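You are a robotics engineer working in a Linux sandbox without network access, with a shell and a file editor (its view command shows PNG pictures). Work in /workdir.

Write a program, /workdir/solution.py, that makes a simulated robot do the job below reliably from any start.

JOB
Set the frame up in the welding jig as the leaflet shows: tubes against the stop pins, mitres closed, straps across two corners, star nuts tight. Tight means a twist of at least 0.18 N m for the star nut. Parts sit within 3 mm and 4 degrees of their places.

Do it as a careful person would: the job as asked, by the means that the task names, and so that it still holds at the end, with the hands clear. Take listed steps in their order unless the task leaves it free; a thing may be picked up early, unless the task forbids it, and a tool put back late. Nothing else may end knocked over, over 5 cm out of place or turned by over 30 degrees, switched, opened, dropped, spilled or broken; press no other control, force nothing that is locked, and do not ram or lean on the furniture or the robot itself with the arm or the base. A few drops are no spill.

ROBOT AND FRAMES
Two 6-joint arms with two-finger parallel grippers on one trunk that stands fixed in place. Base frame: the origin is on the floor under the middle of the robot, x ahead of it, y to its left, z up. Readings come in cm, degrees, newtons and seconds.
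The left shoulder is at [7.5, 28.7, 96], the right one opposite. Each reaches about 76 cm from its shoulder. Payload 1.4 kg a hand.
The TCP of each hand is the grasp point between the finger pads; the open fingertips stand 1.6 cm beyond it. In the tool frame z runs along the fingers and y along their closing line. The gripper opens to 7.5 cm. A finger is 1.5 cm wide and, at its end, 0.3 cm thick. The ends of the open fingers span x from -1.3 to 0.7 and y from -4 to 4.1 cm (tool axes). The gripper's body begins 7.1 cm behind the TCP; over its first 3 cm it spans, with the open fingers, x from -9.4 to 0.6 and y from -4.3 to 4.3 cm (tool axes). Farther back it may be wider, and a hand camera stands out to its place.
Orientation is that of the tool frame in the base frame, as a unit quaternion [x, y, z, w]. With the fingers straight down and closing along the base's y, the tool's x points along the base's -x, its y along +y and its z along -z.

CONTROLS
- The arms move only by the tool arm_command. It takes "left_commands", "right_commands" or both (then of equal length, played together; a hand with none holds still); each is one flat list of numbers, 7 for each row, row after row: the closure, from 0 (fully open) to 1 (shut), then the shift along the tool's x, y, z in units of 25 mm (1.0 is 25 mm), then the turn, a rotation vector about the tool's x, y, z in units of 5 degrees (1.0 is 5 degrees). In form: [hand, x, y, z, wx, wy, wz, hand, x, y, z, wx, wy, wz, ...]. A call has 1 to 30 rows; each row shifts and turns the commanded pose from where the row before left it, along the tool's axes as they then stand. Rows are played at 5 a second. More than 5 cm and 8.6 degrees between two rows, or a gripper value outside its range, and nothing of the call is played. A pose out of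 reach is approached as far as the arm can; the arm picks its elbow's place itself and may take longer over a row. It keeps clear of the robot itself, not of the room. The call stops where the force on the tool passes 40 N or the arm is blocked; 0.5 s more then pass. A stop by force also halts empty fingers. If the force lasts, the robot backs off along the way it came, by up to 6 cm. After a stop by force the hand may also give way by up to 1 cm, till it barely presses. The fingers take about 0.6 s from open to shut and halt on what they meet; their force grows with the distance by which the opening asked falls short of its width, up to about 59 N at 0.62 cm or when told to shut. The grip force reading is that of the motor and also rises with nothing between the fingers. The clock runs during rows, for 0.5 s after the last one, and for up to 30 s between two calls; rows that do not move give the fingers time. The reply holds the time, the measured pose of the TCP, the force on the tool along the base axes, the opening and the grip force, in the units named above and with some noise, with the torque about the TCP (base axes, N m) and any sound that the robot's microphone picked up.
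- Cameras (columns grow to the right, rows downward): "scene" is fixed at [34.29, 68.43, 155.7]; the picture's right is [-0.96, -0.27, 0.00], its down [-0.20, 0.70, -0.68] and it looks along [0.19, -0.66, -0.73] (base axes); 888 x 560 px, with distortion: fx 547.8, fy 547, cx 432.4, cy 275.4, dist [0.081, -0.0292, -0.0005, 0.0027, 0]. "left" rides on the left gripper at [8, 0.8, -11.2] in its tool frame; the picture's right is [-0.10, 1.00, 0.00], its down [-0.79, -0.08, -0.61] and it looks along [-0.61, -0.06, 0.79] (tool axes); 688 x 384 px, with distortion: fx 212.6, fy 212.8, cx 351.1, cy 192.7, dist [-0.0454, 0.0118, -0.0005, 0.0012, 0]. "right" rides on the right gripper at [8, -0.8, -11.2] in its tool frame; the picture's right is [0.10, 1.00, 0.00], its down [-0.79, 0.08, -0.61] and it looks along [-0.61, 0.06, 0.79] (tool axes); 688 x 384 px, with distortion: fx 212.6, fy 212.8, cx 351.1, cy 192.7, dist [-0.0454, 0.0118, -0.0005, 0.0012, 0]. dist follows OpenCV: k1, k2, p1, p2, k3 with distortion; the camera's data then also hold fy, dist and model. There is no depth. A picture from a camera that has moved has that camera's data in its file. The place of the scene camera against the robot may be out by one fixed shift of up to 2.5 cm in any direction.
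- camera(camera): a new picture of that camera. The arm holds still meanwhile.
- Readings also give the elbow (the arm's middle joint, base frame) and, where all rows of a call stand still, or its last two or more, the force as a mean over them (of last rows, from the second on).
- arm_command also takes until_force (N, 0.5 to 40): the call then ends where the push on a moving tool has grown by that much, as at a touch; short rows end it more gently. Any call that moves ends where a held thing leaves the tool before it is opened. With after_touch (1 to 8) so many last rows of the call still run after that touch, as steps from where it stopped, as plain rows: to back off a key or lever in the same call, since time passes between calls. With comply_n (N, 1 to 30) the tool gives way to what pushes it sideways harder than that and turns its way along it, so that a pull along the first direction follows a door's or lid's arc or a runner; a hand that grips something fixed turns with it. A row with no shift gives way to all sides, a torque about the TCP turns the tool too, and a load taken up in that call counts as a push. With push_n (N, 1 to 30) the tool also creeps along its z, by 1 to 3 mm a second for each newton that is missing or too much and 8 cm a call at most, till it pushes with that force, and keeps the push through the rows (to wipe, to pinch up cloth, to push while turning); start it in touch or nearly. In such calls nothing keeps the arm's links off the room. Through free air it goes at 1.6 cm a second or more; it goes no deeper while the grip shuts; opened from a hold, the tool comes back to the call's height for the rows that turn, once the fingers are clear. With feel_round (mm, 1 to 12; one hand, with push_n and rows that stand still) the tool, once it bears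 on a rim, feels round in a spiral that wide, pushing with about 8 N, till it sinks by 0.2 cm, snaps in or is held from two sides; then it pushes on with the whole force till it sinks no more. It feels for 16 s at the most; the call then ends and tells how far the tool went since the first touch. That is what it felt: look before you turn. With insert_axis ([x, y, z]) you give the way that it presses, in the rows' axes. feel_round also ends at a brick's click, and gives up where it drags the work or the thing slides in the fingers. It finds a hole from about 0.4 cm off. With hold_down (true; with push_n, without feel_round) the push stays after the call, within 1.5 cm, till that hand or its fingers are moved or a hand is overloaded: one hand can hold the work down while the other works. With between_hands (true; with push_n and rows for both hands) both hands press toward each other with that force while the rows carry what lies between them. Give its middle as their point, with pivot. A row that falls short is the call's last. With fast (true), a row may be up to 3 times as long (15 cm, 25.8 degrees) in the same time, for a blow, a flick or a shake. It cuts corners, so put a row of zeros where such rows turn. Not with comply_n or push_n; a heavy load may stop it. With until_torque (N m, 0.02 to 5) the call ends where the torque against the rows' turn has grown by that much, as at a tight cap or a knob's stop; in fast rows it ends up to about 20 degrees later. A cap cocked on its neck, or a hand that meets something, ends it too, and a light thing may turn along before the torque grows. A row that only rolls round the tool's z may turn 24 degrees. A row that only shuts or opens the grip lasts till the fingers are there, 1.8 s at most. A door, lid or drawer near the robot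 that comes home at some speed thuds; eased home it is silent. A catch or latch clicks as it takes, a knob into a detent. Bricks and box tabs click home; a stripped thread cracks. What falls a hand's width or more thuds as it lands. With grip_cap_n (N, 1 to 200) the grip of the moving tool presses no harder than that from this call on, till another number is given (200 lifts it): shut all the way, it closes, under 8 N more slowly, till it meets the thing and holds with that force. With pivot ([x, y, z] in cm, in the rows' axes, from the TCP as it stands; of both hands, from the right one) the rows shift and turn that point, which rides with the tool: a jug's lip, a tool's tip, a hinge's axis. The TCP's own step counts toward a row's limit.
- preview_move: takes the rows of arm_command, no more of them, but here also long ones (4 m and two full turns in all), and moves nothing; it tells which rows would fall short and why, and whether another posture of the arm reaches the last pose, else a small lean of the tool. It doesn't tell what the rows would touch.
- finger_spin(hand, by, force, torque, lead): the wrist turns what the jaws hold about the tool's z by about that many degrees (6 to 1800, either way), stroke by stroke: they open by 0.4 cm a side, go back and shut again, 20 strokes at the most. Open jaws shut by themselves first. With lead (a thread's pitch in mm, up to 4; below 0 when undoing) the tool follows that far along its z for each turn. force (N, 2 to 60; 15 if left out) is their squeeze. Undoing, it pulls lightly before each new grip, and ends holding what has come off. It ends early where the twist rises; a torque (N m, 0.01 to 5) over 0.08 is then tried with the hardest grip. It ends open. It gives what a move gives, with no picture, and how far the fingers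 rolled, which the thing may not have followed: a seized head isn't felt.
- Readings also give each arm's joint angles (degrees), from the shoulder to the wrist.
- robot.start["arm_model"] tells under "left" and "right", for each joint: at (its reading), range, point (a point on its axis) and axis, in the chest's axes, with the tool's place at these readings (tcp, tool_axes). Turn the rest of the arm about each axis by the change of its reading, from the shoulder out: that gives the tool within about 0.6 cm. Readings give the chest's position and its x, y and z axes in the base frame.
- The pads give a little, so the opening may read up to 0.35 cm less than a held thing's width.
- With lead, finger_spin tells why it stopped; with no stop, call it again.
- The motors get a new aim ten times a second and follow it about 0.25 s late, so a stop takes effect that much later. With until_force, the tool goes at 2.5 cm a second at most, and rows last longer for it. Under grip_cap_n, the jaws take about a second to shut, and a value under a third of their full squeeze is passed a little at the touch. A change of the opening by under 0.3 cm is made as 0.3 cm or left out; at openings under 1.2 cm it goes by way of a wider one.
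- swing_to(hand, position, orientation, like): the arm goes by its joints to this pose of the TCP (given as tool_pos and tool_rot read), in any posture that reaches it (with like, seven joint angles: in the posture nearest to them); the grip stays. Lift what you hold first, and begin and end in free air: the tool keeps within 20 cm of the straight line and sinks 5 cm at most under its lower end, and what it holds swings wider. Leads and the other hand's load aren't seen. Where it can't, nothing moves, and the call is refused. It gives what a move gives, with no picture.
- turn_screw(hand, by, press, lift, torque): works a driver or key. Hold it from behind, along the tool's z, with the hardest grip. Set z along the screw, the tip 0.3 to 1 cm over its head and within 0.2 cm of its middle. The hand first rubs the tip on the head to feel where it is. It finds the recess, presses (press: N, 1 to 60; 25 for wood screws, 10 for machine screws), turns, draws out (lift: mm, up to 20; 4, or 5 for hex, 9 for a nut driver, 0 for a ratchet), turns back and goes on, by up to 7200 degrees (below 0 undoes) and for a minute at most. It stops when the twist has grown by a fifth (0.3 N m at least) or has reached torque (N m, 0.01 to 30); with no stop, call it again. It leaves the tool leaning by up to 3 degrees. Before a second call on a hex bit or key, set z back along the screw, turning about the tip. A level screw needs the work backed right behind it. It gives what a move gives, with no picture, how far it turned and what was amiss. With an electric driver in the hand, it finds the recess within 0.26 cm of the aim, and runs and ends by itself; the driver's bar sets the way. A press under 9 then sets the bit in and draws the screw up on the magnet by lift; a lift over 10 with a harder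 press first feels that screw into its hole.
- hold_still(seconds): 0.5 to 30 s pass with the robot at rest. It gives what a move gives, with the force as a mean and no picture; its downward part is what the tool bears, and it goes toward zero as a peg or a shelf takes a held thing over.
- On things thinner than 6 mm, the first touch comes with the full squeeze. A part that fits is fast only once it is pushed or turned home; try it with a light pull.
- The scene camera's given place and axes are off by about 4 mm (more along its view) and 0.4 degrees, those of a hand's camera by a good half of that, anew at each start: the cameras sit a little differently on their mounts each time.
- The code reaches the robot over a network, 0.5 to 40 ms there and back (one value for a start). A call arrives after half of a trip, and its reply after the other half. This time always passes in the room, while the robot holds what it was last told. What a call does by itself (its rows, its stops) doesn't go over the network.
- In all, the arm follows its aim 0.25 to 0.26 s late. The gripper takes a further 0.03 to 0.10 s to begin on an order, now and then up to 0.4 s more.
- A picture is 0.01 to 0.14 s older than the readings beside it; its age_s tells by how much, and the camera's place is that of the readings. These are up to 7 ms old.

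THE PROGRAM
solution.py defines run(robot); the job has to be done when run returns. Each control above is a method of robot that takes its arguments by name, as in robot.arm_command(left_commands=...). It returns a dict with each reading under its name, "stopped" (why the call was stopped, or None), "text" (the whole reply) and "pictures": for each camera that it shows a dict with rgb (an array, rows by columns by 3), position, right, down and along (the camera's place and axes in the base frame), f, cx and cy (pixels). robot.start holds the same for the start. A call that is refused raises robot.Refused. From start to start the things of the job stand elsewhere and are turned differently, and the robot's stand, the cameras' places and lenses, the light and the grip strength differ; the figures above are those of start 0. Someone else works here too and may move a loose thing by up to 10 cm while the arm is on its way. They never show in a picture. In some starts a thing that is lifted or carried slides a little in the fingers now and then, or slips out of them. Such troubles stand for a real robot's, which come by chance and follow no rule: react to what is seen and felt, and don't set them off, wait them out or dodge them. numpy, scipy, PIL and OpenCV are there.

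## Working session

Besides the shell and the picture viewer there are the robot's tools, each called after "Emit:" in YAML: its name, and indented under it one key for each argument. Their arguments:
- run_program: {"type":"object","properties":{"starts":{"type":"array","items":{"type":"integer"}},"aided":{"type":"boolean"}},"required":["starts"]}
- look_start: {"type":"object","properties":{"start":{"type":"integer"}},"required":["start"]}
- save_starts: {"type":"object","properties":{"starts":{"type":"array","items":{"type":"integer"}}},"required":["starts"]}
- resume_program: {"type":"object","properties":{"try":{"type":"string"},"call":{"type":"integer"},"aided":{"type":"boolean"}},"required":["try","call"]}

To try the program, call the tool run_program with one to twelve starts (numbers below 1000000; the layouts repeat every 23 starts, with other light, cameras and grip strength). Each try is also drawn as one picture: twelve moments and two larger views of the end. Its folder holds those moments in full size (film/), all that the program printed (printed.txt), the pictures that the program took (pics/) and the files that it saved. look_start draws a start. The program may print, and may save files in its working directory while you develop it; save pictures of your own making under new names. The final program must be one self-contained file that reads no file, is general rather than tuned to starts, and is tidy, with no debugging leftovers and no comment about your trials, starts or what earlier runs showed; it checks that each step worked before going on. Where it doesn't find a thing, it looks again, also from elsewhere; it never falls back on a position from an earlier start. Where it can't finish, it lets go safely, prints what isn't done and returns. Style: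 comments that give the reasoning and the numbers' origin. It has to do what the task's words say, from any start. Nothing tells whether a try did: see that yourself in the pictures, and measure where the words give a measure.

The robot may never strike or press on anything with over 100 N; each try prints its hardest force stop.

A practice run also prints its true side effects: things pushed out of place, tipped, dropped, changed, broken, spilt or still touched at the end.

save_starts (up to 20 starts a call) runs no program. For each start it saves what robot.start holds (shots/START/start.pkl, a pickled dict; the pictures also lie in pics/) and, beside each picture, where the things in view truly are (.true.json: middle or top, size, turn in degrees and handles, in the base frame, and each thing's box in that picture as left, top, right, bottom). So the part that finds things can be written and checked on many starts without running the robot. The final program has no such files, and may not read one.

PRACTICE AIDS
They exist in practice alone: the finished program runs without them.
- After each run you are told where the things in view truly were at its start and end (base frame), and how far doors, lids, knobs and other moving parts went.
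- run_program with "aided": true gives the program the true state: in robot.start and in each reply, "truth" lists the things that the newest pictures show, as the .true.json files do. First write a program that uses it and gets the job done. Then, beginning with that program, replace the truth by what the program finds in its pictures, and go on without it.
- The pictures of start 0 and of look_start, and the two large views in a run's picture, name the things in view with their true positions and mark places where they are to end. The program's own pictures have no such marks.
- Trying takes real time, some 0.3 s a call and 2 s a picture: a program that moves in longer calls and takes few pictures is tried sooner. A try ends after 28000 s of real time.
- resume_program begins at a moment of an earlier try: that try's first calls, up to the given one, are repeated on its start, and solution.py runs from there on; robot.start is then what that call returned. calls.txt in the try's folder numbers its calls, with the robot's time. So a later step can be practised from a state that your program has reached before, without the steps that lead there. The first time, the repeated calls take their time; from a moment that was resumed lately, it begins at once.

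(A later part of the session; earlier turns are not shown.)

```bash
cd /workdir; cat src/30_arm.py src/40_plan.py
```

```text
# ---------------------------------------------------------------- the arms

# Link lengths and the elbow's built-in bend, from robot.start["arm_model"].  Joints here
# are: swivel, shoulder, elbow, wrist pitch, wrist yaw and roll, signed alike for both arms.
SHOULDER_OUT, UPPER_ARM, FOREARM, WRIST_LINK, ELBOW_BEND = 2.0, 26.4, 25.22, 7.4, 13.77
WRIST = np.array([-4.4, 0.0, -16.63])       # where yaw and roll axes cross, in the tool's frame
JOINT_LOW = np.array([-140, -85, ELBOW_BEND, -88, -88, -118])
JOINT_HIGH = np.array([140, 118, 175, 88, 88, 118])
ROW_UNITS = np.array([2.5, 2.5, 2.5, 5, 5, 5])
# A moving joint trails its aim by its friction over its stiffness (measured, degrees): so much
# when unburdened, and so much more under its full burden.
TRAIL, TRAIL_BURDENED = np.array([0.31, 0.47, 0.57, 0.33, 0.43, 0.44]), np.array([0, 0.35, 0, 0.25, 0, 0])
YIELD = np.array([0.72, 0.72, 0.72, 5.7, 5.7, 5.7]) / 100       # degrees that a joint gives to 1 N cm (measured)

# What the readings miss, as mean and spread of each unknown: the mount's shift and tilt,
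# the joints' zero points, their sag under gravity, the gears' play, the camera's seat, and
# a remainder in each joint that lasts only while the posture does.
MOUNT, ZERO, SAG, PLAY, SEAT, REST = (slice(0, 6), slice(6, 12), slice(12, 16), slice(16, 22),
                                      slice(22, 28), slice(28, 34))
ERROR_MEAN = np.r_[np.zeros(12), 0.3, 0.2, 0.6, -0.4, 0.18, 0.05, 0.03, 0.02, 0.06, 0.05, np.zeros(12)]
ERROR_SPREAD = np.r_[3, 3, 1.5, 1, 1, 4, 0.3, 1, 1, 3, 3, 3, 0.3, 0.4, 0.4, 0.3, 0.05, [0.03] * 5,
                     [0.25] * 3, [0.25] * 3, 0.06, 0.06, 0.08, 0.1, 0.1, 0.1]


def forward(q):
    """The tool's pose from the arm's mount, for any array of joint readings."""
    swivel, shoulder, elbow, pitch, yaw, roll = np.moveaxis(q, -1, 0)
    slants = np.stack([shoulder, shoulder + elbow - ELBOW_BEND, shoulder + elbow + pitch], -1) * DEG
    links = np.array([[UPPER_ARM], [FOREARM], [WRIST_LINK]])
    plane = turn(2, swivel)
    R = plane @ turn(1, shoulder + elbow + pitch) @ turn(0, yaw) @ turn(2, roll)
    return pose(R, plane[..., 0] * (SHOULDER_OUT + np.sin(slants) @ links) + UP * (np.cos(slants) @ links) - R @ WRIST)


def backward(T):
    """The joints (elbow up) for any array of tool poses from the mount; NaN out of reach."""
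    R = T[..., :3, :3]
    wrist = T[..., :3, 3] + R @ WRIST
    swivel = np.degrees(np.arctan2(wrist[..., 1], wrist[..., 0]))
    M = turn(2, -swivel) @ R
    slope = np.arctan2(M[..., 0, 2], M[..., 2, 2]) % (2 * np.pi)
    out = norm(wrist[..., :2]) - SHOULDER_OUT - WRIST_LINK * np.sin(slope)
    high = wrist[..., 2] - WRIST_LINK * np.cos(slope)
    cosine = (out ** 2 + high ** 2 - UPPER_ARM ** 2 - FOREARM ** 2) / (2 * UPPER_ARM * FOREARM)
    bend = np.arccos(np.where(abs(cosine) <= 1, cosine, np.nan))
    shoulder = np.arctan2(out, high) - np.arctan2(FOREARM * np.sin(bend), UPPER_ARM + FOREARM * cosine)
    elbow = bend + ELBOW_BEND * DEG
    return np.stack([swivel * DEG, shoulder, elbow, slope - shoulder - elbow,
                     -np.arcsin(np.clip(M[..., 1, 2], -1, 1)), np.arctan2(M[..., 1, 0], M[..., 1, 1])], -1) / DEG


def burden(q):
    """The share of the arm's own weight that bears on each joint."""
    upper, fore, hand = np.sin(np.radians([q[..., 1], q[..., 1] + q[..., 2] - ELBOW_BEND, q[..., 1:4].sum(-1)]))
    none = np.zeros_like(upper)
    return np.stack([none, upper + 0.6 * fore + 0.1 * hand, fore + 0.2 * hand, hand, np.sin(q[..., 4] * DEG), none], -1)


def give(q, point, weight):
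    """How far the joints give to a weight (N) at a point of the tool."""
    return -YIELD * weight * slopes(lambda s: apply(forward(q + s), point)[2], 6)[1] / DEG


def joint_room(q):
    """Degrees to the nearest joint's end; each cm of reach left in the elbow counts as 3 degrees."""
    reach = (UPPER_ARM + FOREARM) * (1 - np.cos((q[..., 2] - ELBOW_BEND) / 2 * DEG))
    return np.nan_to_num(np.minimum(np.minimum(q - JOINT_LOW, JOINT_HIGH - q).min(-1), 3 * reach), nan=-99)


class Arm:
    """One arm with its hand and camera, and a Kalman filter of what its readings miss."""

    def __init__(self, robot, side):
        self.robot, self.side = robot, side
        self.sign = 1 if side == "left" else -1
        model = robot.start["arm_model"][side]
        self.mount = pose(p=(*model["point"][0][:2], robot.start["chest position"][2]))
        self.opening = self.asked = FULL_OPENING
        self.note(robot.start)
        axes = Rotation.from_matrix(np.array(model["tool_axes"]).T).as_matrix()
        self.camera = inverse(pose(axes, robot.start[side + "_tool_pos"])) @ View(robot.start["pictures"][side]).T
        self.base = self.mount                   # the mount in the jig's frame, once that is found
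        self.errors, self.spread = ERROR_MEAN.copy(), np.diag(ERROR_SPREAD ** 2)
        self.slack = np.zeros(6)                 # on which flank of its gear each joint lies, -1 to 1
        self.q_seen = self.home = self.q
        self.aim = None                          # the commanded pose, where it is known
        self.load = None                         # the held part, with its pose in the tool's frame
        self.wood = None                         # the bench's hues in this camera
        self.find_seat(View(robot.start["pictures"][side]))
        self.field = View(robot.start["pictures"][side])         # what the camera sees past the open hand
        self.field.paint(self.field.free, hand_solids(FULL_OPENING), self.lens(), 6)
        self.field.free = ndimage.minimum_filter(self.field.free, 15, mode="constant")

    # ---- readings and the model

    def note(self, reply):
        """Takes in a reply.  The joints read to 0.1 degree only; the tool's place refines them."""
        j = reply[self.side + "_joint angles"]
        q = np.array([-self.sign * j[0], j[1], j[3], j[4], -self.sign * (j[5] - 90), -self.sign * j[6]])
        place = np.array(reply[self.side + "_tool_pos"]) - self.mount[:3, 3]
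        miss, J = slopes(lambda s: forward(q + s)[:3, 3] - place, 6)
        self.q = q - np.linalg.solve(J.T @ J + 0.1 * np.eye(6), J.T @ miss)
        self.opening, self.reply = reply[self.side + "_opening"], reply
        return reply

    def bent(self, q, errors):
        """What the joints truly are beyond their readings q."""
        return errors[ZERO] + errors[REST] + burden(q) * np.r_[0, errors[SAG], 0] - errors[PLAY] * self.slack

    def droop(self, q):
        return give(q, self.load.place, self.load.kind.weight) if self.load else np.zeros(6)

    def tool(self, q=None, errors=None):
        """The tool's true pose at the readings q, or now."""
        q, errors = self.q if q is None else q, self.errors if errors is None else errors
        return nudged(self.base, errors[MOUNT]) @ forward(q + self.bent(q, errors))

    def lens(self, errors=None):
        """The camera's true pose in the tool's frame."""
        return nudged(self.camera, (self.errors if errors is None else errors)[SEAT])

    def joints(self, T):
        """The readings at which the tool truly is at T (any array of poses)."""
        true = backward(inverse(nudged(self.base, self.errors[MOUNT])) @ T)
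        return true - self.bent(true - self.errors[ZERO], self.errors)

    def play(self, T):
        """How many degrees of joint travel are left at any array of tool poses; below 0 out of reach."""
        # The slab that carries the arms ends 10 cm ahead of their mounts; the other arm waits 60 cm aside.
        ahead = apply(inverse(self.base) @ T, [WRIST, self.camera[:3, 3], (0, 0, 0)])
        clear = (ahead[..., 0] > (17, 14, 18)).all(-1) & (self.sign * ahead[..., 2, 1] > -50)
        return np.where(clear, joint_room(self.joints(T)), -99)

    def holding(self, goal, shift):
        """The tool's pose that has the load so far from the goal."""
        return shifted(goal @ inverse(self.load.T), shift)

    def over(self, goal):
        """How high the load is over the goal."""
        return (self.tool() @ self.load.T - goal)[2, 3]

    def picture(self):
        view = View(self.robot.camera(camera=self.side)["pictures"][self.side])
        view.T = self.tool() @ self.lens()
        view.paint(view.free, hand_solids(self.opening), self.lens(), 2)
        return view

    def find_seat(self, view):
        """Measures how the camera sits on the hand, by the outline of the wide open fingers."""
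        points, outward, along = finger_outline(FULL_OPENING)
        view.free[:] = 1
        prior, seat = inverse(self.spread[SEAT, SEAT]), self.errors[SEAT].copy()
        for reach in (7, 4, 3, 2, 2):
            found, normal, rise = find_edges(view, view.grey, points, outward, along, reach, nudged(self.camera, seat))
            misses, J = slopes(lambda s: ((view.project(points, nudged(self.camera, seat + s)) - found)
                                          * normal).sum(1), 6)
            step, info, _ = robust_step(misses, J, np.clip(rise / 3 - 0.5, 0, 1), prior,
                                        seat - self.errors[SEAT], reach / 2.5)
            seat += step
        self.errors[SEAT], self.spread[SEAT, SEAT] = seat, inverse(prior + info)

    def learn(self, view, holes):
        """Corrects the view's pose and the arm's model by the holes; says whether any were seen."""
        keep = np.ones(len(self.errors))
        keep[REST] = np.exp(-norm(self.q - self.q_seen) / 15 - 0.3)
        self.q_seen = self.q
        self.errors = ERROR_MEAN + keep * (self.errors - ERROR_MEAN)
        self.spread = self.spread * np.outer(keep, keep) + np.diag((1 - keep ** 2) * ERROR_SPREAD ** 2)
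        view.T = expected = self.tool() @ self.lens()
        _, H = slopes(lambda s: gap(expected, self.tool(errors=self.errors + s) @ self.lens(self.errors + s)),
                      len(self.errors))
        doubt = H @ self.spread @ H.T
        info = sight_plate(view, holes, doubt)
        if info is not None:
            gain = self.spread @ H.T @ inverse(doubt)
            self.errors = self.errors + gain @ gap(expected, view.T)
            self.spread = self.spread - gain @ (doubt - inverse(inverse(doubt) + info)) @ gain.T
        view.tool, view.doubt = view.T @ inverse(self.lens()), H @ self.spread @ H.T
        return info is not None

    def anchor(self, view):
        """Finds the plate anywhere in a view and takes its frame from then on; says whether it did."""
        T = search_plate(view)
        if T is None:
            return False
        # The mount stands upright, so only the place and the heading are taken over.
        seen = view.T @ inverse(T)
        self.base = inverse(flat(seen[0, 3], seen[1, 3], TABLE_HEIGHT, heading(seen[:3, 0]))) @ self.mount
        return self.learn(view, HOLES)

    # ---- moving

    def swing(self, q):
        """Goes to the readings q through free air, which also fixes the commanded pose anew."""
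        T = self.mount @ forward(q)
        s = -self.sign
        like = [s * q[0], q[1], 0, q[2], q[3], 90 + s * q[4], s * q[5]]
        before = self.q
        try:
            reply = self.note(self.robot.swing_to(
                hand=self.side, position=T[:3, 3].tolist(), like=[float(a) for a in like],
                orientation=Rotation.from_matrix(T[:3, :3]).as_quat().tolist()))
        except self.robot.Refused as refusal:
            raise Trouble(f"the {self.side} arm may not swing there: {refusal}")
        self.slack = np.clip(self.slack + (self.q - before) / 0.2, -1, 1)
        self.aim = None if reply["stopped"] else forward(q)

    def send(self, aims, openings=None, **options):
        """Plays joint aims as rows, five a second."""
        if self.aim is None:
            self.aim = forward(self.q)
        openings = np.broadcast_to(self.asked if openings is None else openings, len(aims))
        rows = []
        for q, opening in zip(aims, openings):
            pieces = 2
            while pieces > 1:       # a row may shift by 5 cm and turn by 8.6 degrees at most
                step = gap(pose(), inverse(self.aim) @ forward(q))
                pieces = int(max(norm(step[:3]) / 4.9, norm(step[3:]) / 8.5)) + 1
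                # Rows count to two decimals; rounding here keeps the commanded pose known exactly.
                row = np.round(step / pieces / ROW_UNITS, 2)
                self.aim = self.aim @ nudged(pose(), row * ROW_UNITS)
                rows.append([round(1 - opening / FULL_OPENING, 2), *row])
        self.asked = openings[-1]
        for first in range(0, len(rows), 30):
            try:
                reply = self.note(self.robot.arm_command(
                    **{self.side + "_commands": np.ravel(rows[first:first + 30]).tolist()}, **options))
            except self.robot.Refused as refusal:
                self.aim = None
                raise Trouble(f"the {self.side} arm refused a move: {refusal}")
            if reply["stopped"]:
                self.aim = None
                raise Stopped(f"the {self.side} arm was {reply['stopped']}")

    def follow(self, path, openings=None, free=True, **options):
        """Leads the joints along a path of readings, aiming ahead of each by what it trails."""
        path = np.array(path)
        if joint_room(path).min() < min(0.2, joint_room(self.q) - 0.5):     # it may always come back from an end
            raise Trouble(f"the {self.side} arm cannot reach there")
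        before, passed, lead, aims = self.q, self.q, np.zeros(6), []
        for q in path:
            moves = abs(q - passed) > 0.04
            lead = np.where(moves, np.sign(q - passed), lead)
            self.slack = np.clip(self.slack + (q - before) / 0.2, -1, 1)
            passed, before = np.where(moves, q, passed), q
            aims.append(q - self.droop(q) + lead * (TRAIL + TRAIL_BURDENED * abs(burden(q))))
        # A row to arrive, then the aim goes back to where friction holds the joints both ways.
        aims += [aims[-1], path[-1] - self.droop(path[-1])]
        self.send(np.clip(aims, JOINT_LOW + 0.3, JOINT_HIGH - 0.3), openings, **options)
        if free:        # in free air, half of a miss is chance and half a drift of the commanded pose
            self.aim = forward(backward(self.aim) - 0.5 * (path[-1] - self.q))

    def sweep(self, *stations, opening=None, speed=15.0):
        """Moves the joints evenly from station to station, easing in and out; opens on the way."""
        stations = np.array([self.q, *stations])
        fine = np.linspace(0, len(stations) - 1, 20 * len(stations))
        path = np.stack([np.interp(fine, np.arange(len(stations)), joint) for joint in stations.T], -1)
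        poses = forward(path)
        steps = np.array([gap(A, B) for A, B in zip(poses, poses[1:])])
        # Rows per step; a turn of 1.8 degrees counts like 1 cm, as in the rows' own limits.
        size = np.max([norm(steps[:, :3]), norm(steps[:, 3:]) / 1.8, abs(np.diff(path[:, :3], axis=0)).max(1) / 1.5], 0)
        rows = np.r_[0, np.cumsum(size * 5 / speed + 1e-6)]
        # Two rows at rest follow, since a picture is a little older than the readings beside it.
        at = np.r_[eased(int(rows[-1]) + 2), 1, 1] * rows[-1]
        self.follow(np.stack([np.interp(at, rows, joint) for joint in path.T], -1), opening)

    def glide(self, T, speed=8.0, free=True):
        """Moves the tool straight to T at about speed cm/s."""
        start = self.tool()
        step = gap(start, T)
        count = int(max(norm(step[:3]), norm(step[3:]) / 2.5) * 5 / speed) + 1
        self.follow(self.joints(np.array([nudged(start, s * step) for s in eased(count)])), free=free)

    def settle(self, T, within, point=(0, 0, 0), tries=8):
        """Corrects till a point of the tool is that near to where T has it; height counts a third.

        Each correction ends about 1.2 mm off at random, so the measure is eased with every try.
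        """
        for done in range(tries):
            if norm((apply(T, point) - apply(self.tool(), point)) * (1, 1, 0.33)) < within * (1 + done / 8):
                return
            self.glide(T)

    def grip(self, opening):
        """Opens or shuts the fingers to this width while the arm stands; returns the width read."""
        self.send([self.q if self.aim is None else backward(self.aim)], opening)
        return self.opening
# ---------------------------------------------------------------- planning

class Relief:
    """The heights of all that stands on the bench, to tell how much room a point has.

    A hand that clears these heights also comes and goes freely from straight above.
    """
    STEP, REACH = 0.2, np.array([50, 90])
    MARGINS = np.array([0, 0.2, 0.4, 0.6, 1.0, 1.4, 2.2])

    def __init__(self, parts, backdrop):
        height = backdrop.copy()
        solids = [apply(part.T, prism.corners) for part in parts for prism in part.kind.prisms]
        for corners in sorted(solids, key=lambda corners: corners[:, 2].max()):
            outline = cv2.convexHull(self.cells(corners)[:, ::-1].copy())
            cv2.fillConvexPoly(height, outline, float(corners[:, 2].max()))
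        sizes = 2 * np.rint(self.MARGINS / self.STEP).astype(int) + 1
        self.heights = np.stack([cv2.dilate(height, cv2.getStructuringElement(cv2.MORPH_ELLIPSE, (size, size)))
                                 for size in sizes], -1)

    @classmethod
    def cells(cls, points):
        return np.rint(np.clip(points[..., :2] + cls.REACH, 0, 2 * cls.REACH) / cls.STEP).astype(np.int32)

    def under(self, points):
        """The heights at the points, and the greatest ones within each margin of them."""
        cells = self.cells(points)
        return self.heights[cells[..., 0], cells[..., 1]]

    def room(self, points):
        """How far sideways the worst of the points is from anything higher; below 0 if inside it."""
        return np.r_[-0.2, self.MARGINS][(points[..., 2, None] > self.under(points)).all(-2).sum(-1)]

    def bears(self, points, level):
        """Whether the ground is at this level under all the points, with nothing higher within 1 cm."""
        return (abs(self.under(points)[..., [0, 4]] - level) < 0.01).all((-1, -2))


PAD = np.array([-0.1, 0, 0.9])      # the point between the pads that goes to a thing's middle
HOVER = 3.5                         # lifts a pin out of its hole and a strap off its stud

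# The fingers close across the thing's y, at (x, 0, z).  They may pitch about that line (above 0
# with the camera low), tilt sideways, and stay so much shallower than they could go.
Grip = namedtuple("Grip", "width pitch tilt x z shallow cost", defaults=(0,) * 6)


class Grips:
    """The ways to hold a kind of thing; the fingertips stay spare cm over its underside.

    A flat thing rolls in a tilted grip till it is square to the pads, and is then held shallowly.
    One that has fallen over is put down as far round as the hand can lean, and topples the rest.
    """

    def __init__(self, kind, spare, ways, period=None):
        ends = (0, 180) if kind.period == 360 else (0,)
        self.width, pitch, tilt, x, z, shallow, self.cost, end = np.array([(*way, end) for way in ways for end in ends]).T
        self.middle, self.spare = np.c_[x, 0 * x, z], spare
        self.alike = pose(turn(2, np.arange(0, 360, period or kind.period)))
        self.rolls = (tilt != 0) & (abs(tilt) < 45)
        self.topples = (np.maximum(abs(pitch), abs(tilt)) > 60) & (kind is not PIN)

        def poses(pitch, tilt):
            R = turn(0, tilt) @ turn(1, 180 - pitch)
            return pose(turn(2, end)) @ pose(R, self.middle - R @ PAD)

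        leaning = np.where(self.topples, (np.clip(pitch, -60, 45), np.clip(tilt, -60, 60)), (pitch, tilt * ~self.rolls))
        self.taking, self.holding = (poses(pitch, tilt), shallow), (poses(*leaning), shallow + 0.5 * self.rolls)

    def tools(self, part, taking=True):
        """The tool's poses for every grip and like turn of a part, and how far the ground raised each."""
        poses, shallow = self.taking if taking else self.holding
        T = part.T @ self.alike @ poses[:, None]
        lowest = [apply(part.T, prism.corners)[:, 2].min() for prism in part.kind.prisms]
        floor = max(lowest[0] + self.spare, min(lowest) + 0.15)
        tips = apply(T, box((FINGER[0, 1], FINGER_FRONT), 0, FINGERTIP))[..., 2].min(-1)
        raised = np.maximum(floor - tips + abs(T[..., 2, 1]) * (self.width[:, None] / 2 + 0.6), 0)
        return shifted(T, (raised + shallow[:, None])[..., None] * UP), raised


def tilted(width, places, tilts=(9, 18, 26, 33)):
    """Grips that only serve to fetch a far thing nearer, or at 90 degrees to roll a tube back."""
    return [Grip(width, pitch, side * tilt, x, cost=(wrap(tilt, 90) / 25) ** 2) for pitch in PITCHES
            for tilt in tilts for side in (-1, 1) for x in places]


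PITCHES = range(-30, 60, 10)
GRIPS = {
    # A far pin is held at the top of its head, which lifts the camera; a lying one may be held by its ends.
    PIN: Grips(PIN, 0.3, [Grip(2.48, pitch) for pitch in range(-135, 136, 5)]
               + [Grip(2.48, pitch, shallow=0.6, cost=0.5) for pitch in range(-60, 61, 5)]
               + [Grip(2.48, pitch, z=1.1, cost=0.9) for pitch in np.arange(45, 66, 2.5)]
               + [Grip(4.4, tilt=tilt, z=-1, cost=0.4) for tilt in (-90, 90)]),
    # Held 4 cm off its middle, a long tube shows the camera one of its ends.
    LONG: Grips(LONG, 0.35, [Grip(2, pitch, x=x, cost=abs(x + 4) / 15) for pitch in PITCHES
                             for x in (2, -1, -2.5, -4, -6)] + tilted(2, (4, 0, -4, -7)) + tilted(2, (4, 0, -4), [90])),
    # The finger has to pass between two stop pins, so the short tube's grips lie close together.
    SHORT: Grips(SHORT, 0.35, [Grip(2, pitch, x=x, shallow=shallow, cost=shallow / 4 + abs(x) / 20) for pitch in PITCHES
                               for x in (-2, -1, -0.6, -0.3, 0, 0.3, 0.6, 1, 2) for shallow in (0, 0.55)]
                 + tilted(2, (-3, 0, 3)) + tilted(2, (-2, 0, 2), [90])),
    STRAP: Grips(STRAP, 0.15, [Grip(2.15, pitch, x=x, cost=abs(x) / 10) for pitch in PITCHES
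                               for x in (-3.5, -2.5, -1.2, 0, 1.2, 2.5, 3.5)] + tilted(2.15, (-3, 0, 3), (9, 18))),
    # The pads bridge the star's notches, so it is gripped like a disc.
    NUT: Grips(NUT, -0.3, [Grip(NUT_WIDTH, pitch) for pitch in range(-45, 60, 5)]
               + [Grip(NUT_WIDTH, side * pitch, cost=pitch / 25) for pitch in range(75, 136, 15) for side in (-1, 1)], period=6),
}


class Stop:
    """A pose at which a part rests on its way, with the cost of each arm's grips on it there."""

    def __init__(self, arms, part, mishaps, first=False, last=False):
        self.part, self.grips, self.first, self.room = part, GRIPS[part.kind], first, None
        tools, raised = self.grips.tools(part, first)
        lean = np.degrees(np.arccos(np.clip(-tools[..., 2, 2], -1, 1)))
        # Raised any farther, the fingertips would not get past the middle of a pin or the edge of a tube.
        possible = raised < ((0.8 if first else 0.45) if part.kind is PIN else 1.1 if first else np.inf)
        possible &= (lean < 66) & ~((self.grips.rolls | self.grips.topples) & last)[:, None]
        self.cost = np.full((len(arms),) + lean.shape, np.inf, np.float32)
        T = tools[possible]
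        for cost, arm in zip(self.cost, arms):
            play = np.minimum(arm.play(T), arm.play(shifted(T, HOVER * UP)) + 1)
            cost[possible] = np.where(play > 2, 0.6 * ramp(-play, -9, -2) ** 2, np.inf)
        self.cost += 0.3 * (lean / 45) ** 2 + self.grips.cost[:, None] / 2 + 3 * np.maximum(raised - 0.3, 0)
        for arm, T in mishaps:          # what has failed here is shunned, and so is all within 25 degrees of it
            if norm(T[:3, 3] - part.place) < 8:
                alike = (tools[..., :3, :3] * T[:3, :3]).sum((-1, -2)) > 1 + 2 * np.cos(25 * DEG)
                self.cost[arms.index(arm)] += 0.7 * alike

    @property
    def tools(self):
        """Worked out anew when asked for, as a thousand stops' poses would fill the memory."""
        return self.grips.tools(self.part, self.first)[0]

    def measure(self, relief):
        """Adds the cost of tight room, for fingers that stand 3 mm off the part."""
        self.room = np.full(self.cost.shape[1:], -0.2)
        for width in np.unique(self.grips.width):
            chosen = np.isfinite(self.cost).any(0) & (self.grips.width == width)[:, None]
            self.room[chosen] = [relief.room(apply(T, points)) for points in [hand_points(width + 0.6)] for T in self.tools[chosen]]
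        self.cost += np.interp(self.room, (-0.2, 0, 0.2, 0.4, 0.6, 1.0), (1e6, 1.5, 0.7, 0.35, 0.15, 0))

    def opening(self, grip, like):
        """How wide the fingers open here: from 3 mm to 8 mm off the part, as the room allows."""
        return self.grips.width[grip] + np.clip(0.3 + self.room[grip, like], 0.6, 1.6)


def cheapest_legs(stops, goals):
    """The cheapest way from the first stop to one of the next few: (cost, [(from, arm, grip, to)]).

    Every leg costs 1 besides its grip's cost at both ends; four legs are the most.
    """
    cost = np.array([stop.cost.min(-1).ravel() for stop in stops])
    ahead = np.full(len(stops), np.inf)
    ahead[1:1 + goals] = 0
    grip, then = np.zeros(len(stops), int), np.zeros(len(stops), int)
    for _ in range(4):
        putting = cost + ahead[:, None]
        putting[0] = np.inf
        taking = 1 + cost + putting.min(0)
        better = taking.min(1) < ahead
        ahead[better], grip[better] = taking.min(1)[better], taking.argmin(1)[better]
        then[better] = putting.argmin(0)[grip[better]]
    legs, at = [], 0
    while 0 < ahead[at] < 1e5:
        legs.append((stops[at], *divmod(grip[at], stops[0].cost.shape[1]), stops[then[at]]))
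        at = then[at]
    return ahead[0], legs


def plan_legs(arms, part, goals, rests, relief, mishaps):
    """The legs that bring a part to one of the goals, by way of some of the rests if need be."""
    stops = [Stop(arms, part, mishaps, first=True)] + [Stop(arms, Part(part.kind, T), mishaps, last=True) for T in goals]
    for detours in (False, True):
        if detours:
            stops += [Stop(arms, Part(part.kind, T), mishaps) for T in rests()]
        # Room is slow to measure, so that is done only for the stops of the best way so far.
        while True:
            cost, legs = cheapest_legs(stops, len(goals))
            unmeasured = {stop for leg in legs for stop in (leg[0], leg[3]) if stop.room is None}
            if not unmeasured:
                break
            for stop in unmeasured:
                stop.measure(relief)
        if cost < 2.2:          # no detour can be cheaper than this
            break
    return cost, legs


def resting_places(kind, relief, bench):
    """Poses at which a part can be put down for a new grip: bench holds the spots to choose from."""
    if kind is PIN:
        turns = pose(turn(2, np.arange(0, 360, 30)) @ turn(1, 90), 1.24 * UP)
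        places = [flat(*hole + 1.2 * UP) for hole in HOLES if relief.room(hole[None] + 0.1 * UP) > 2]
    else:
        turns, places = pose(turn(2, np.arange(0, kind.period, 30)), -kind.bottom * UP), []
    for spot in bench:
        level = relief.under(spot)[0]
        T = shifted(turns, spot + level * UP)
        # On the plate a lying pin would roll into a hole.
        if level == 0 or (abs(level - PLATE_TOP) < 0.01 and kind is not PIN):
            places += list(T[relief.bears(apply(T, kind.points), level)])
    return places
```

```bash
cd /workdir; cat src/50_bench.py
```

```text
# ---------------------------------------------------------------- keeping track of the bench

CLEARANCE = 2.0      # what hand and load keep over things on their way; the arm strays 1 cm at most


class Bench:
    """Both arms, and what they have seen on the bench."""

    def __init__(self, robot):
        self.arms = [Arm(robot, side) for side in ("left", "right")]
        self.parts = []                     # the loose things that rest somewhere, as last seen
        self.likely = []                    # where else they may be, as (kind, pose, prior)
        self.dropped = set()                # the kinds of which one may have fallen
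        self.backdrop = np.zeros(grid((0, 0), Relief.REACH, 0, Relief.STEP).shape[:2], np.float32)
        self.area = np.array([(-24.0, -58.0), (32.0, 64.0)])        # the arms' reach, till the bench's edges are seen
        self.busy = None                    # the arm that is over the bench
        self.chance = np.random.default_rng(0)

    def others(self, part=None):
        return JIG + [other for other in self.parts if other is not part]

    def forget(self, part):
        self.parts.remove(part)
        self.likely.append((part.kind, part.T, RESTING))

    def relief(self, without=None):
        """The bench as it is now.  Its outer 3 cm count as sunken, so that nothing is put there."""
        points = grid((0, 0), Relief.REACH, 0, Relief.STEP)[..., :2]
        sunken = ((points < self.area[0] + 3) | (points > self.area[1] - 3)).any(-1) & (self.backdrop == 0)
        return Relief(self.others(without), self.backdrop - np.float32(0.05) * sunken)

    def spots(self, step, z=0.0, inset=0.0):
        """A field of points over the bench."""
        return grid(self.area.mean(0), np.ptp(self.area, axis=0) / 2 - inset, z, step).reshape(-1, 3)

    # ---- getting about

    @staticmethod
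    def waiting(arm):
        """Drawn in, raised and swivelled away from the other arm and the jig."""
        return np.array([65.0 * arm.sign, 10, 85, 75, 0, 0])

    def park(self):
        if self.busy:
            self.travel(self.busy, self.waiting(self.busy))
            self.busy = None

    @staticmethod
    def headroom(arm, q, relief):
        """How far hand and load are over all within 2 cm of them, at any array of readings q.

        An empty hand may be searching, so it reckons with things as tall as the studs anywhere.
        """
        points = hand_points(max(arm.opening, arm.asked))[::3]
        if arm.load:
            points = np.vstack([points, apply(arm.load.T, arm.load.kind.points)])
        points = apply(arm.tool(q), points)
        return (points[..., 2] - np.maximum(relief.under(points)[..., -1], 0 if arm.load else STUD_TOP)).min(-1)

    @staticmethod
    def raised(way, rises):
        """Readings with the hand so much higher, by shoulder and elbow; past 9 cm it also draws back."""
        back = 0.7 * np.maximum(rises - 9, 0)[:, None] * turn(2, way[:, 0])[..., 0]
        goals, joints = forward(way)[:, :3, 3] + rises[:, None] * UP - back, np.eye(6)[1:3]
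        for _ in range(4):
            miss, J = slopes(lambda s: forward(way + s @ joints)[:, :3, 3] - goals, 2)
            across = J.swapaxes(1, 2)
            steps = np.linalg.solve(across @ J + 1e-3 * np.eye(2), across @ miss[..., None])[..., 0]
            way = np.clip(way - steps @ joints, JOINT_LOW + 1, JOINT_HIGH - 1)
        return way

    def travel(self, arm, q, opening=None):
        """Takes the hand to the readings q, no higher than need be, so that a load has not far to fall."""
        if not joint_room(q) > 0.2:
            raise Trouble(f"the {arm.side} arm cannot reach there")
        if self.busy is not arm:
            self.park()
            self.busy = arm
        # Stations lie about 2 cm apart (a degree moves the camera or a tube's end by 0.2 cm);
        # the way climbs and sinks by 1 cm at most from one to the next.
        step = gap(forward(arm.q), forward(q))
        count = int((norm(step[:3]) + 0.2 * norm(step[3:])) / 2) + 2
        way, relief = np.linspace(arm.q, q, count), self.relief()
        needs = rises = np.zeros(count)
        apart = abs(np.arange(count) - np.arange(count)[:, None])
        for _ in range(20):
            stations = self.raised(way, rises)
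            lack = np.clip(CLEARANCE - self.headroom(arm, stations, relief), 0, 2)
            if lack.max() < 0.1:
                break
            needs = np.where(lack > 0, rises + lack, needs)
            rises = (needs - np.maximum(apart - 1, 0)).max(1)
        arm.sweep(*stations, q, opening=opening)

    # ---- looking

    def look(self, arm):
        """A picture, with its pose and the arm's model corrected by the holes that it shows."""
        view = arm.picture()
        things = self.others()[1:] + ([Part(arm.load.kind, arm.tool() @ arm.load.T)] if arm.load else [])
        rims = (HOLES[:, None] + HOLE_RADIUS * circle(6)).reshape(-1, 3)
        arm.learn(view, HOLES[in_sight(view, rims, things).reshape(-1, 6).mean(1) > 0.8])
        if arm.wood is None:
            arm.wood = wood_hue(view)
        view.tints = tint_maps(view, arm.wood)
        return view

    def look_at(self, arm, points, had, enough):
        """Takes the picture that adds most to the detail in which the points have been seen.

        had holds that detail and is brought up to date; beyond enough nothing counts as a gain.
        """
        count = 2500
        yaw, lean, roll, distance = self.chance.uniform((-40, 0, -110, 8), (40, 50, 110, 32), (count, 4)).T
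        aims = points[self.chance.integers(len(points), size=count)] + self.chance.normal(0, 3, (count, 3)) * (1, 1, 0)
        outward = heading((aims - arm.base[:3, 3]).T)
        R = pointing(outward + roll, lean, outward + yaw)
        T = pose(R, aims - R[..., 2] * distance[:, None])
        T = T[(arm.play(T) > 4) & (T[:, 2, 3] < 32)]
        T = T[self.headroom(arm, arm.joints(T), self.relief()) > CLEARANCE]
        if not len(T):
            return None

        def shown(cameras, points):
            seen = arm.field.sample(arm.field.free, arm.field.project(apply(inverse(cameras), points), pose()))
            return seen * detail(cameras[:, None, :3, 3], points)

        cameras = T @ arm.lens()
        gain = np.maximum(np.minimum(shown(cameras, points), enough) - had, 0).sum(1)
        gain *= 1 + np.minimum(shown(cameras, HOLES).sum(1) / 50, 1)       # holes in sight fix the pose
        self.travel(arm, arm.joints(T[gain.argmax()]), FULL_OPENING)
        view = self.look(arm)
        np.maximum(had, shown(view.T[None], points)[0], out=had)
        return view

    def find_jig(self, arm):
        """Looks along the bench till the plate is found, then at its holes from several sides."""
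        for x, y in ((46, 12), (46, 27), (46, -3), (56, 12), (38, 12), (46, 42), (46, -18)):
            outward = heading((x, y) - arm.mount[:2, 3])
            R = pointing(outward, np.arange(0, 60, 3), outward)
            T = pose(R, (x, y, TABLE_HEIGHT) - R @ (0, 0, 28))
            q = arm.joints(T[(joint_room(arm.joints(T)) > 4).argmax()])
            self.park() if self.busy is not arm else None
            self.busy = arm
            arm.sweep(q)
            if arm.anchor(arm.picture()):
                return [self.look(arm)] + [self.look_at(arm, HOLES, had, 9) for had in [np.zeros(len(HOLES))] * 2]
        raise Trouble("the jig's plate was not found")

    def find_bounds(self, views):
        """Finds the bench's near and left edge and the leaflet, by what is broad and not wooden."""
        points = grid((0, 0), Relief.REACH, 0, Relief.STEP)
        x, y, pale = points[:, 0, 0], points[0, :, 1], from_above(views, "grey", points, [])
        self.area[0, 0] = x[(np.median(pale[:, abs(y) < 45], 1) > 0.7) & (x < -13)].max(initial=self.area[0, 0])
        self.area[1, 1] = y[(np.median(pale[abs(x) < 20], 0) > 0.7) & (y > 45)].min(initial=self.area[1, 1])
        # The leaflet stands behind the plate, is 27 cm high and leans back by 20 degrees.
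        pale *= np.outer(x > PLATE_HALF[0] + 5, abs(y) < 35)
        broad = ndimage.maximum_filter(ndimage.uniform_filter(pale, 27) > 0.65, 21)
        self.backdrop = np.minimum(np.maximum.accumulate(broad).cumsum(0) * Relief.STEP * 2.7, 27).astype(np.float32)

    def missing(self):
        return [kind for kind in (HOLDER, LONG, SHORT, STRAP, NUT, PIN)
                for _ in range(kind.count - sum(part.kind is kind for part in self.parts))]

    def pick_out(self, views, middle, reach, caution=0.0):
        """Adds the missing things that the views show."""
        for kind in dict.fromkeys(self.missing()):
            while kind in self.missing():
                others = self.others()
                guesses = (pin_guesses(views, others, middle, reach) if kind is PIN else
                           flat_guesses(views, kind, others, middle, reach, kind in self.dropped))
                # The leaflet's foot and its drawings look much like parts.
                guesses = [guess for guess in guesses if not self.backdrop[tuple(Relief.cells(guess[0][:3, 3]))]]
                part = seek(views, kind, others, guesses + [guess[1:] for guess in self.likely if guess[0] is kind], caution)
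                if part is None:
                    break
                print("   found", kind.name, part.place, part.T[:3, 2], round(part.fit, 2))  #DBG
                self.parts.append(part)

    def review(self, views):
        """Measures anew the things that the views show well, and forgets those that are gone."""
        for part in list(self.parts):
            sharp = [view for view in finest(views, part.place) if detail(view.T[:3, 3], part.place) > 5]
            seen = sharp and fit_either_way(sharp, part, self.others(part))
            if seen and seen.seen > len(part.kind.prisms[0].outline):
                print("   review", part.kind.name, part.place, gap(part.T, seen.T), round(seen.fit, 2), seen.seen)  #DBG
                if is_there(seen):
                    part.T = seen.T
                else:
                    self.forget(part)

    def look_over(self, points, count, enough):
        """So many pictures of the points, each point by the arm whose shoulder is nearer."""
        nearer = np.argmin([norm(points - arm.base[:3, 3]) for arm in self.arms], 0)
        views = []
        for arm in sorted(self.arms, key=lambda arm: arm is not self.busy):
            own = points[nearer == self.arms.index(arm)]
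            had = np.zeros(len(own))
            views += [self.look_at(arm, own, had, enough) for _ in range(round(count * len(own) / len(points)))]
        return [view for view in views if view]

    def search(self, place):
        """Looks round a place, then farther and farther, till nothing is missing."""
        spots, views = self.spots(2, 1.5, 2), []
        for reach, count, caution in ((13, 3, 0.15), (13, 3, 0.1), (26, 6, 0.05), (130, 14, 0)):
            near = spots[norm(spots[:, :2] - place[:2]) < reach]
            if len(near):
                views += self.look_over(near, count, 7)
                self.review(views)
                if reach > 13:          # what does not lie flat near by may have been knocked anywhere
                    self.dropped |= set(self.missing())
                self.pick_out(views, (near.max(0) + near.min(0))[:2] / 2, np.ptp(near, axis=0)[:2] / 2 + 12, caution)
                if not self.missing():
                    return

    def survey(self):
        """Finds the jig with both arms, and all that lies on the bench."""
        views = []
        for arm in self.arms:
            arm.swing(self.waiting(arm))
        for arm in self.arms:
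            views += self.find_jig(arm)
            self.find_bounds(views)
            points = self.spots(3, 1.5, 2)
            points = points[(arm.sign * points[:, 1] > 10) & (abs(points[:, 1]) < 52)]
            had = np.zeros(len(points))
            views += [self.look_at(arm, points, had, 5) for _ in range(5)]
        self.find_bounds(views)
        self.pick_out(views, (5, 0), (27, 58))
        if self.missing():
            self.pick_out(views + self.look_over(self.spots(3, 1.5, 2), 12, 7), (5, 0), (27, 58))
```

```bash
cd /workdir; cat src/60_hands.py
```

```text
# ---------------------------------------------------------------- taking and putting

# Where to try for a hole: at the aim a few times, as each try lands about 1 mm off at random,
# then round it.  Rubbing circles are wider than any miss, since friction holds the part back.
PECKS, RUB = np.vstack([np.zeros((3, 3)), 0.25 * circle(4)]), np.vstack([0.4 * circle(8), 0.2 * circle(6), 0 * UP])
# The aim leads a sliding part by so much at most, which presses with some 2 N.
PUSH = np.array([0.7, 0.7, 0.5, 0, 0, 2.0])


def from_under_plate(part):
    """The plate stands on feet.  This shift takes what is lower than its top 6 mm clear of its edge."""
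    points = apply(part.T, part.kind.points)
    if points[:, 2].min() < PLATE_TOP - 1 and not in_plate(part.T):
        points = points[points[:, 2] < PLATE_TOP - 1]
        for shift in np.linspace(0, 4, 21)[:, None, None] * circle(8):
            clear = (abs(points + shift[:, None])[..., :2] - PLATE_HALF).max(-1).min(-1)
            if clear.max() > 0.6:
                return shift[clear.argmax()]
    return np.zeros(3)


def in_plate(T):
    """Whether a pin with this pose stands in one of the plate's holes."""
    return T[2, 2] > 0.9 and over_plate(T[:3, 3])


def dropped_onto(T, goal):
    """The pose that a flat thing takes when it is let go at T over its goal."""
    return flat(*T[:2, 3], goal[2, 3], heading(T[:3, 0]))


def offset(part, goal):
    """How far the worst corner of a part is from its place at the goal; a round part may be turned."""
    if part.kind in (PIN, NUT):
        return norm(apply(part.T, (0 * UP, UP)) - apply(goal, (0 * UP, UP))).max()
    corners = part.kind.prisms[0].corners
    return norm(apply(part.T, corners) - apply(goal @ GRIPS[part.kind].alike, corners)).max(-1).min()


class Hands(Bench):
    """Takes parts up and puts them down."""

    def sight(self, arm, part):
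        """Looks at a part that the hand hovers over; returns it as the hand has to go for it."""
        view = self.look(arm)
        seen = (fit_part if part.put else fit_either_way)([view], part, self.others(part))
        print("   sight", part.kind.name, gap(part.T, seen.T), round(seen.apparent[2, 3] - seen.T[2, 3], 2), round(seen.share, 2), round(seen.worst, 2), seen.seen)  #DBG
        if not is_there(seen):
            self.forget(part)
            raise Trouble(f"the {part.kind.name} is not where it should be")
        before, part.T = part.T, seen.T
        if before[:3, 2] @ seen.T[:3, 2] < 0:
            raise Trouble(f"the {part.kind.name} is the other way round")
        return Part(part.kind, seen.apparent)

    def check_hold(self, arm):
        if abs(arm.opening - arm.load.width) > 0.45:
            raise Trouble(f"the fingers stand {arm.opening} cm apart, which does not fit a {arm.load.kind.name}")

    def inspect(self, arm):
        """Measures how the load sits in the fingers."""
        view, load = self.look(arm), arm.load
        self.check_hold(arm)
        view.doubt, axes = np.zeros((6, 6)), view.tool[:3, :3]
        # One picture tells little of depth and tilt, so these stay near how it was gripped.  Only
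        # a flat thing shows well enough how it has sagged about the closing line.
        gripped = Part(load.kind, view.tool @ load.gripped)
        prior = freedom((0.1, 0.03, load.depth_doubt), (0.4, 0.6 if load.kind in (PIN, NUT) else 2, 0.4), axes,
                        apply(view.tool, PAD) - gripped.place)
        seen = fit_part([view], gripped, [], prior, (4, 2.5, 2) if load.kind in (PIN, NUT) else (7, 4, 2.5, 2))
        print("   inspect", gap(load.gripped, inverse(view.tool) @ seen.T), round(seen.share, 2), round(seen.worst, 2), seen.seen, arm.opening)  #DBG
        load.T = inverse(view.tool) @ seen.T

    def grasp(self, arm, part, seen, grip):
        """Comes down on a part that has just been sighted and shuts the fingers on it."""
        grips = GRIPS[part.kind]
        T = most_like(grips.tools(seen)[0][grip], arm.tool())
        arm.settle(shifted(T, HOVER * UP), 0.2)
        arm.glide(T, 5)
        arm.settle(T, 0.15, tries=3)
        print("   at grip", gap(T, arm.tool()))  #DBG
        if arm.tool()[2, 3] - T[2, 3] > 0.5:
            raise Trouble(f"the fingers do not get down beside the {part.kind.name}")
        if abs(T[2, 1]) > 0.2:          # tilted fingers go deepest if the lower one slides on the ground
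            arm.glide(shifted(T, -0.5 * UP), 3, free=False)
        arm.grip(0)
        print("   gripped", gap(T, arm.tool()), arm.opening, arm.reply[arm.side + "_gripper_force"])  #DBG
        self.forget(part)
        held = inverse(arm.tool()) @ seen.T
        if grips.rolls[grip]:           # it rolls about the top edge that the upper finger has caught
            held = shifted(held @ pose(turn(0, np.degrees(np.arctan(held[1, 2] / held[1, 1])))), abs(T[2, 1]) * UP)
        held[1, 3] -= apply(held, grips.middle[grip] * UP)[1]
        load = arm.load = Part(part.kind, held)
        load.gripped, load.width, load.lifted = held, grips.width[grip], False
        load.depth_doubt = 0.25 if abs(T[2, 1]) > 0.1 else 0.07
        self.check_hold(arm)

    def lift(self, arm):
        T = arm.tool()
        away = from_under_plate(Part(arm.load.kind, T @ arm.load.T))
        if away.any():
            T = shifted(T, away + 0.15 * UP)
            arm.glide(T, 3)
            arm.settle(T, 0.2, tries=3)
        T = shifted(T, HOVER * UP)
        arm.glide(T, 5, free=False)
        print("   lifted", gap(T, arm.tool()))  #DBG
        if T[2, 3] - arm.tool()[2, 3] > 1.8:
            raise Trouble(f"the {arm.load.kind.name} is caught")
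        arm.load.lifted = True
        self.inspect(arm)

    def bring(self, arm, goal, aside=0):
        """Carries the load to just over a goal."""
        self.travel(arm, arm.joints(arm.holding(goal, HOVER * UP + aside)))
        self.inspect(arm)

    def enter(self, arm, goal, depth):
        """Joins a pin and its hole, or a hole and its stud, which meet depth over the goal.

        What stays on the rim is rubbed round under 2 N.  An aim that is merely lower would bend
        the soft wrist and skid away, so each joint is given its own share of that push.
        """
        mouth = apply(arm.load.T, arm.load.kind.bottom * UP)
        for aside in PECKS:
            arm.settle(arm.holding(goal, (depth + 0.35) * UP + aside), 0.08, mouth)
            state(arm, goal, "above")  #DBG
            arm.glide(arm.holding(goal, (depth - 0.8) * UP + aside), 4, free=False)
            state(arm, goal, "peck")  #DBG
            if arm.over(goal) > depth - 0.4:
                circles = arm.joints(arm.holding(goal, (depth - 0.4) * UP + aside + RUB))
                arm.follow(circles + give(arm.q, mouth, 2), free=False)
                state(arm, goal, "rub")  #DBG
            if arm.over(goal) < depth - 0.4:
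                arm.glide(arm.holding(goal, -0.3 * UP), 4, free=False)
                state(arm, goal, "seat")  #DBG
                # The motors' readings miss how the arm bends under the push; the plate's holes show it.
                self.look(arm)
                state(arm, goal, "seen")  #DBG
                if arm.over(goal) < depth - 0.7:        # from there it drops the rest by itself
                    arm.load.lifted = False
                    return
            arm.glide(arm.holding(goal, (depth + 0.6) * UP + aside), 4, free=False)
            self.inspect(arm)
        raise Trouble(f"the {arm.load.kind.name} does not go in")

    def lower(self, arm, goal, aside=0):
        """Brings the load down past its neighbours till it rests."""
        arm.settle(arm.holding(goal, aside + 2.6 * UP), 0.12)
        arm.glide(arm.holding(goal, aside + 0.4 * UP), 4)
        state(arm, goal, "low")  #DBG
        for beyond in (0.3, 0.9):
            arm.glide(arm.holding(goal, aside - beyond * UP), 4, free=False)
            state(arm, goal, "seat")  #DBG
            if arm.over(goal) < 0.2:
                break
        if arm.over(goal) > 0.7:        # the lowest thing that it could have met is 1 cm high
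            raise Trouble(f"the {arm.load.kind.name} does not come to rest where it should")
        arm.load.lifted = False

    def slide_home(self, arm, goal):
        """Slides the resting load onto the goal, by what the camera shows of it and of the holes.

        Friction holds it back against the soft arm, so the aim moves on while a miss remains.
        """
        ahead, kind = np.zeros(6), arm.load.kind
        for looks in range(5):
            view = self.look(arm)
            held = view.tool @ arm.load.T
            # Pushed against its neighbours, it may have risen; otherwise the plate tells its height best.
            likely = held if arm.over(goal) > 0.15 else dropped_onto(held, goal)
            seen = fit_part([view], Part(kind, likely), self.others(), freedom((0.12, 0.12, 0.07), (0.3, 0.3, 0.7)))
            print("   slide", gap(goal, held), gap(goal, seen.T), round(seen.fit, 2), seen.seen, ahead)  #DBG
            arm.load.T = inverse(view.tool) @ nudged(held, gap(likely, seen.T) * (1, 1, 0, 0, 0, 1))
            for pushes in range(4):
                held = arm.tool() @ arm.load.T
                if offset(Part(kind, dropped_onto(held, goal)), goal) < 0.1 + 0.02 * looks and arm.over(goal) < 0.3:
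                    if not pushes:
                        return
                    break
                if pushes or looks:
                    ahead = np.clip(ahead + 0.7 * gap(held, goal), -PUSH, PUSH * (1, 1, 0, 1, 1, 1))
                arm.glide(arm.holding(nudged(goal, ahead), -0.1 * UP), 3, free=False)

    def let_go(self, arm, opening):
        """Takes the spring out of the arm, opens the fingers and rises."""
        arm.load = None
        arm.follow([arm.q], free=False)
        arm.grip(opening)
        T = arm.tool()
        if abs(T[2, 1]) > 0.7:          # the lower finger is under the part
            arm.glide(shifted(T, -2.5 * T[:3, 2]), 4)
        self.rise(arm)

    def rise(self, arm):
        """Straight up by the hover's height, or as much of it as the joints allow."""
        ways = shifted(arm.tool(), np.linspace(0, HOVER, 8)[:, None] * UP)
        arm.glide(ways[np.cumprod(joint_room(arm.joints(ways[1:])) > 0.5).sum()], 5)

    def release(self, arm, goal, opening):
        """Lets go of the load at its goal and measures where it lies."""
        held = arm.tool() @ arm.load.T
        part = Part(arm.load.kind, pose(goal[:3, :3], (*held[:2, 3], goal[2, 3])), put=True)
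        self.let_go(arm, opening)
        self.parts.append(part)
        self.sight(arm, part)

    def topple(self, arm, T, level, opening):
        """Sets the load down on its edge with the tool turned as at T, and looks how it has fallen."""
        goal = T @ arm.load.T
        goal[2, 3] += level + 0.1 - apply(goal, arm.load.kind.points)[:, 2].min()
        self.bring(arm, goal)
        self.lower(arm, goal)
        self.dropped.add(arm.load.kind)
        self.let_go(arm, opening)
        self.search(goal[:3, 3])

    def shove(self, part):
        """Pushes a part that no grip gets at toward the open, with the shut fingertips."""
        points, hand = apply(part.T, part.kind.points), hand_points(0)
        before, after, pushes = self.relief(), self.relief(part), []
        for _ in range(3000):
            arm, point = self.arms[self.chance.integers(2)], points[self.chance.integers(len(points))]
            way, roll, lean, yaw, length = self.chance.uniform((0, -115, 0, -40, 1.5), (360, 115, 60, 40, 5))
            way, outward = turn(2, way), heading(point - arm.base[:3, 3])
            ahead, aside, _ = ((points - point) @ way).T
            R, met = pointing(outward + roll, lean, outward + yaw), abs(aside) < 0.6
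            start = point + (ahead[met].min() - 1.3) * way[:, 0] + (points[met, 2].min() + 0.7 - point[2]) * UP
            shifts = np.linspace(0, length, 4)[:, None] * way[:, 0]
            tools = pose(R, start + shifts * (1 + 1.1 / length) - FINGERTIP * R[:, 2])
            if (arm.play(tools).min() > 2 and before.room(apply(tools[0], hand)) > 0.1
                    and after.room(apply(tools, hand)).min() >= 0):
                heights = after.under(points + shifts[:, None])
                cramped = (heights > points[:, 2, None] + 0.3).mean((1, 2)) + (heights[..., 0] < 0).mean(1)
                # The robot is toward -x; a push through the middle turns the part least.
                pushes.append((cramped[1:].mean() + 0.02 * shifts[-1, 0] + 0.01 * abs(aside.mean()), arm, tools))
        if not pushes:
            raise Trouble(f"no finger gets at the {part.kind.name}")
        _, arm, tools = min(pushes, key=lambda push: push[0])
        self.travel(arm, arm.joints(shifted(tools[0], HOVER * UP)), 0)
        self.look(arm)
        arm.settle(shifted(tools[0], HOVER * UP), 0.2)
        self.forget(part)
        self.dropped.add(part.kind)
        for T in (tools[0], tools[-1], tools[-2]):
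            arm.glide(T, 3, free=False)
        self.rise(arm)
        self.search(tools[-1, :3, 3])

    def lay_down(self, arm):
        """Puts a load that cannot go where it should on the nearest free spot of the bench."""
        load, relief = arm.load, self.relief()
        self.rise(arm)
        R = (arm.tool() @ load.T)[:3, :3]
        # It keeps the side down that is nearest to being so; a pin stands on its shank or lies.
        down = unit(R[2] * (1, 1, 0)) if load.kind is PIN and R[2, 2] < 0.7 else UP
        R = Rotation.align_vectors([UP], [R @ down])[0].as_matrix() @ R
        turns = pose(turn(2, np.arange(0, 360, 20)) @ R, -(load.kind.points @ R.T)[:, 2].min() * UP)
        goals = (pose(p=self.spots(3, 0, 7))[:, None] @ turns).reshape(-1, 4, 4)
        tools, opening = goals @ inverse(load.T), arm.opening + 1.2
        good = np.flatnonzero(np.minimum(arm.play(tools), arm.play(shifted(tools, HOVER * UP))) > 5)
        for k in good[np.argsort(norm(tools[good] - arm.tool())[:, :3].sum(1))]:
            hand = apply(shifted(tools[k], 0.5 * UP), hand_points(opening))
            if relief.bears(apply(goals[k], load.kind.points), 0) and relief.room(hand) > 0.5:
                self.bring(arm, goals[k])
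                self.lower(arm, goals[k])
                return self.release(arm, goals[k], opening)
        raise Trouble(f"there is no spot to put the {load.kind.name} down")

    def empty_hand(self):
        """Puts down what the working hand holds, and takes the hand out of what it was doing."""
        arm = self.busy
        if arm:
            load = arm.load
            if load and load.lifted and arm.grip(0) > 0.5:
                return self.lay_down(arm)
            if load:
                self.dropped.add(load.kind)
            self.let_go(arm, min(max(arm.opening, arm.asked, load.width if load else 0) + 0.8, FULL_OPENING))
```

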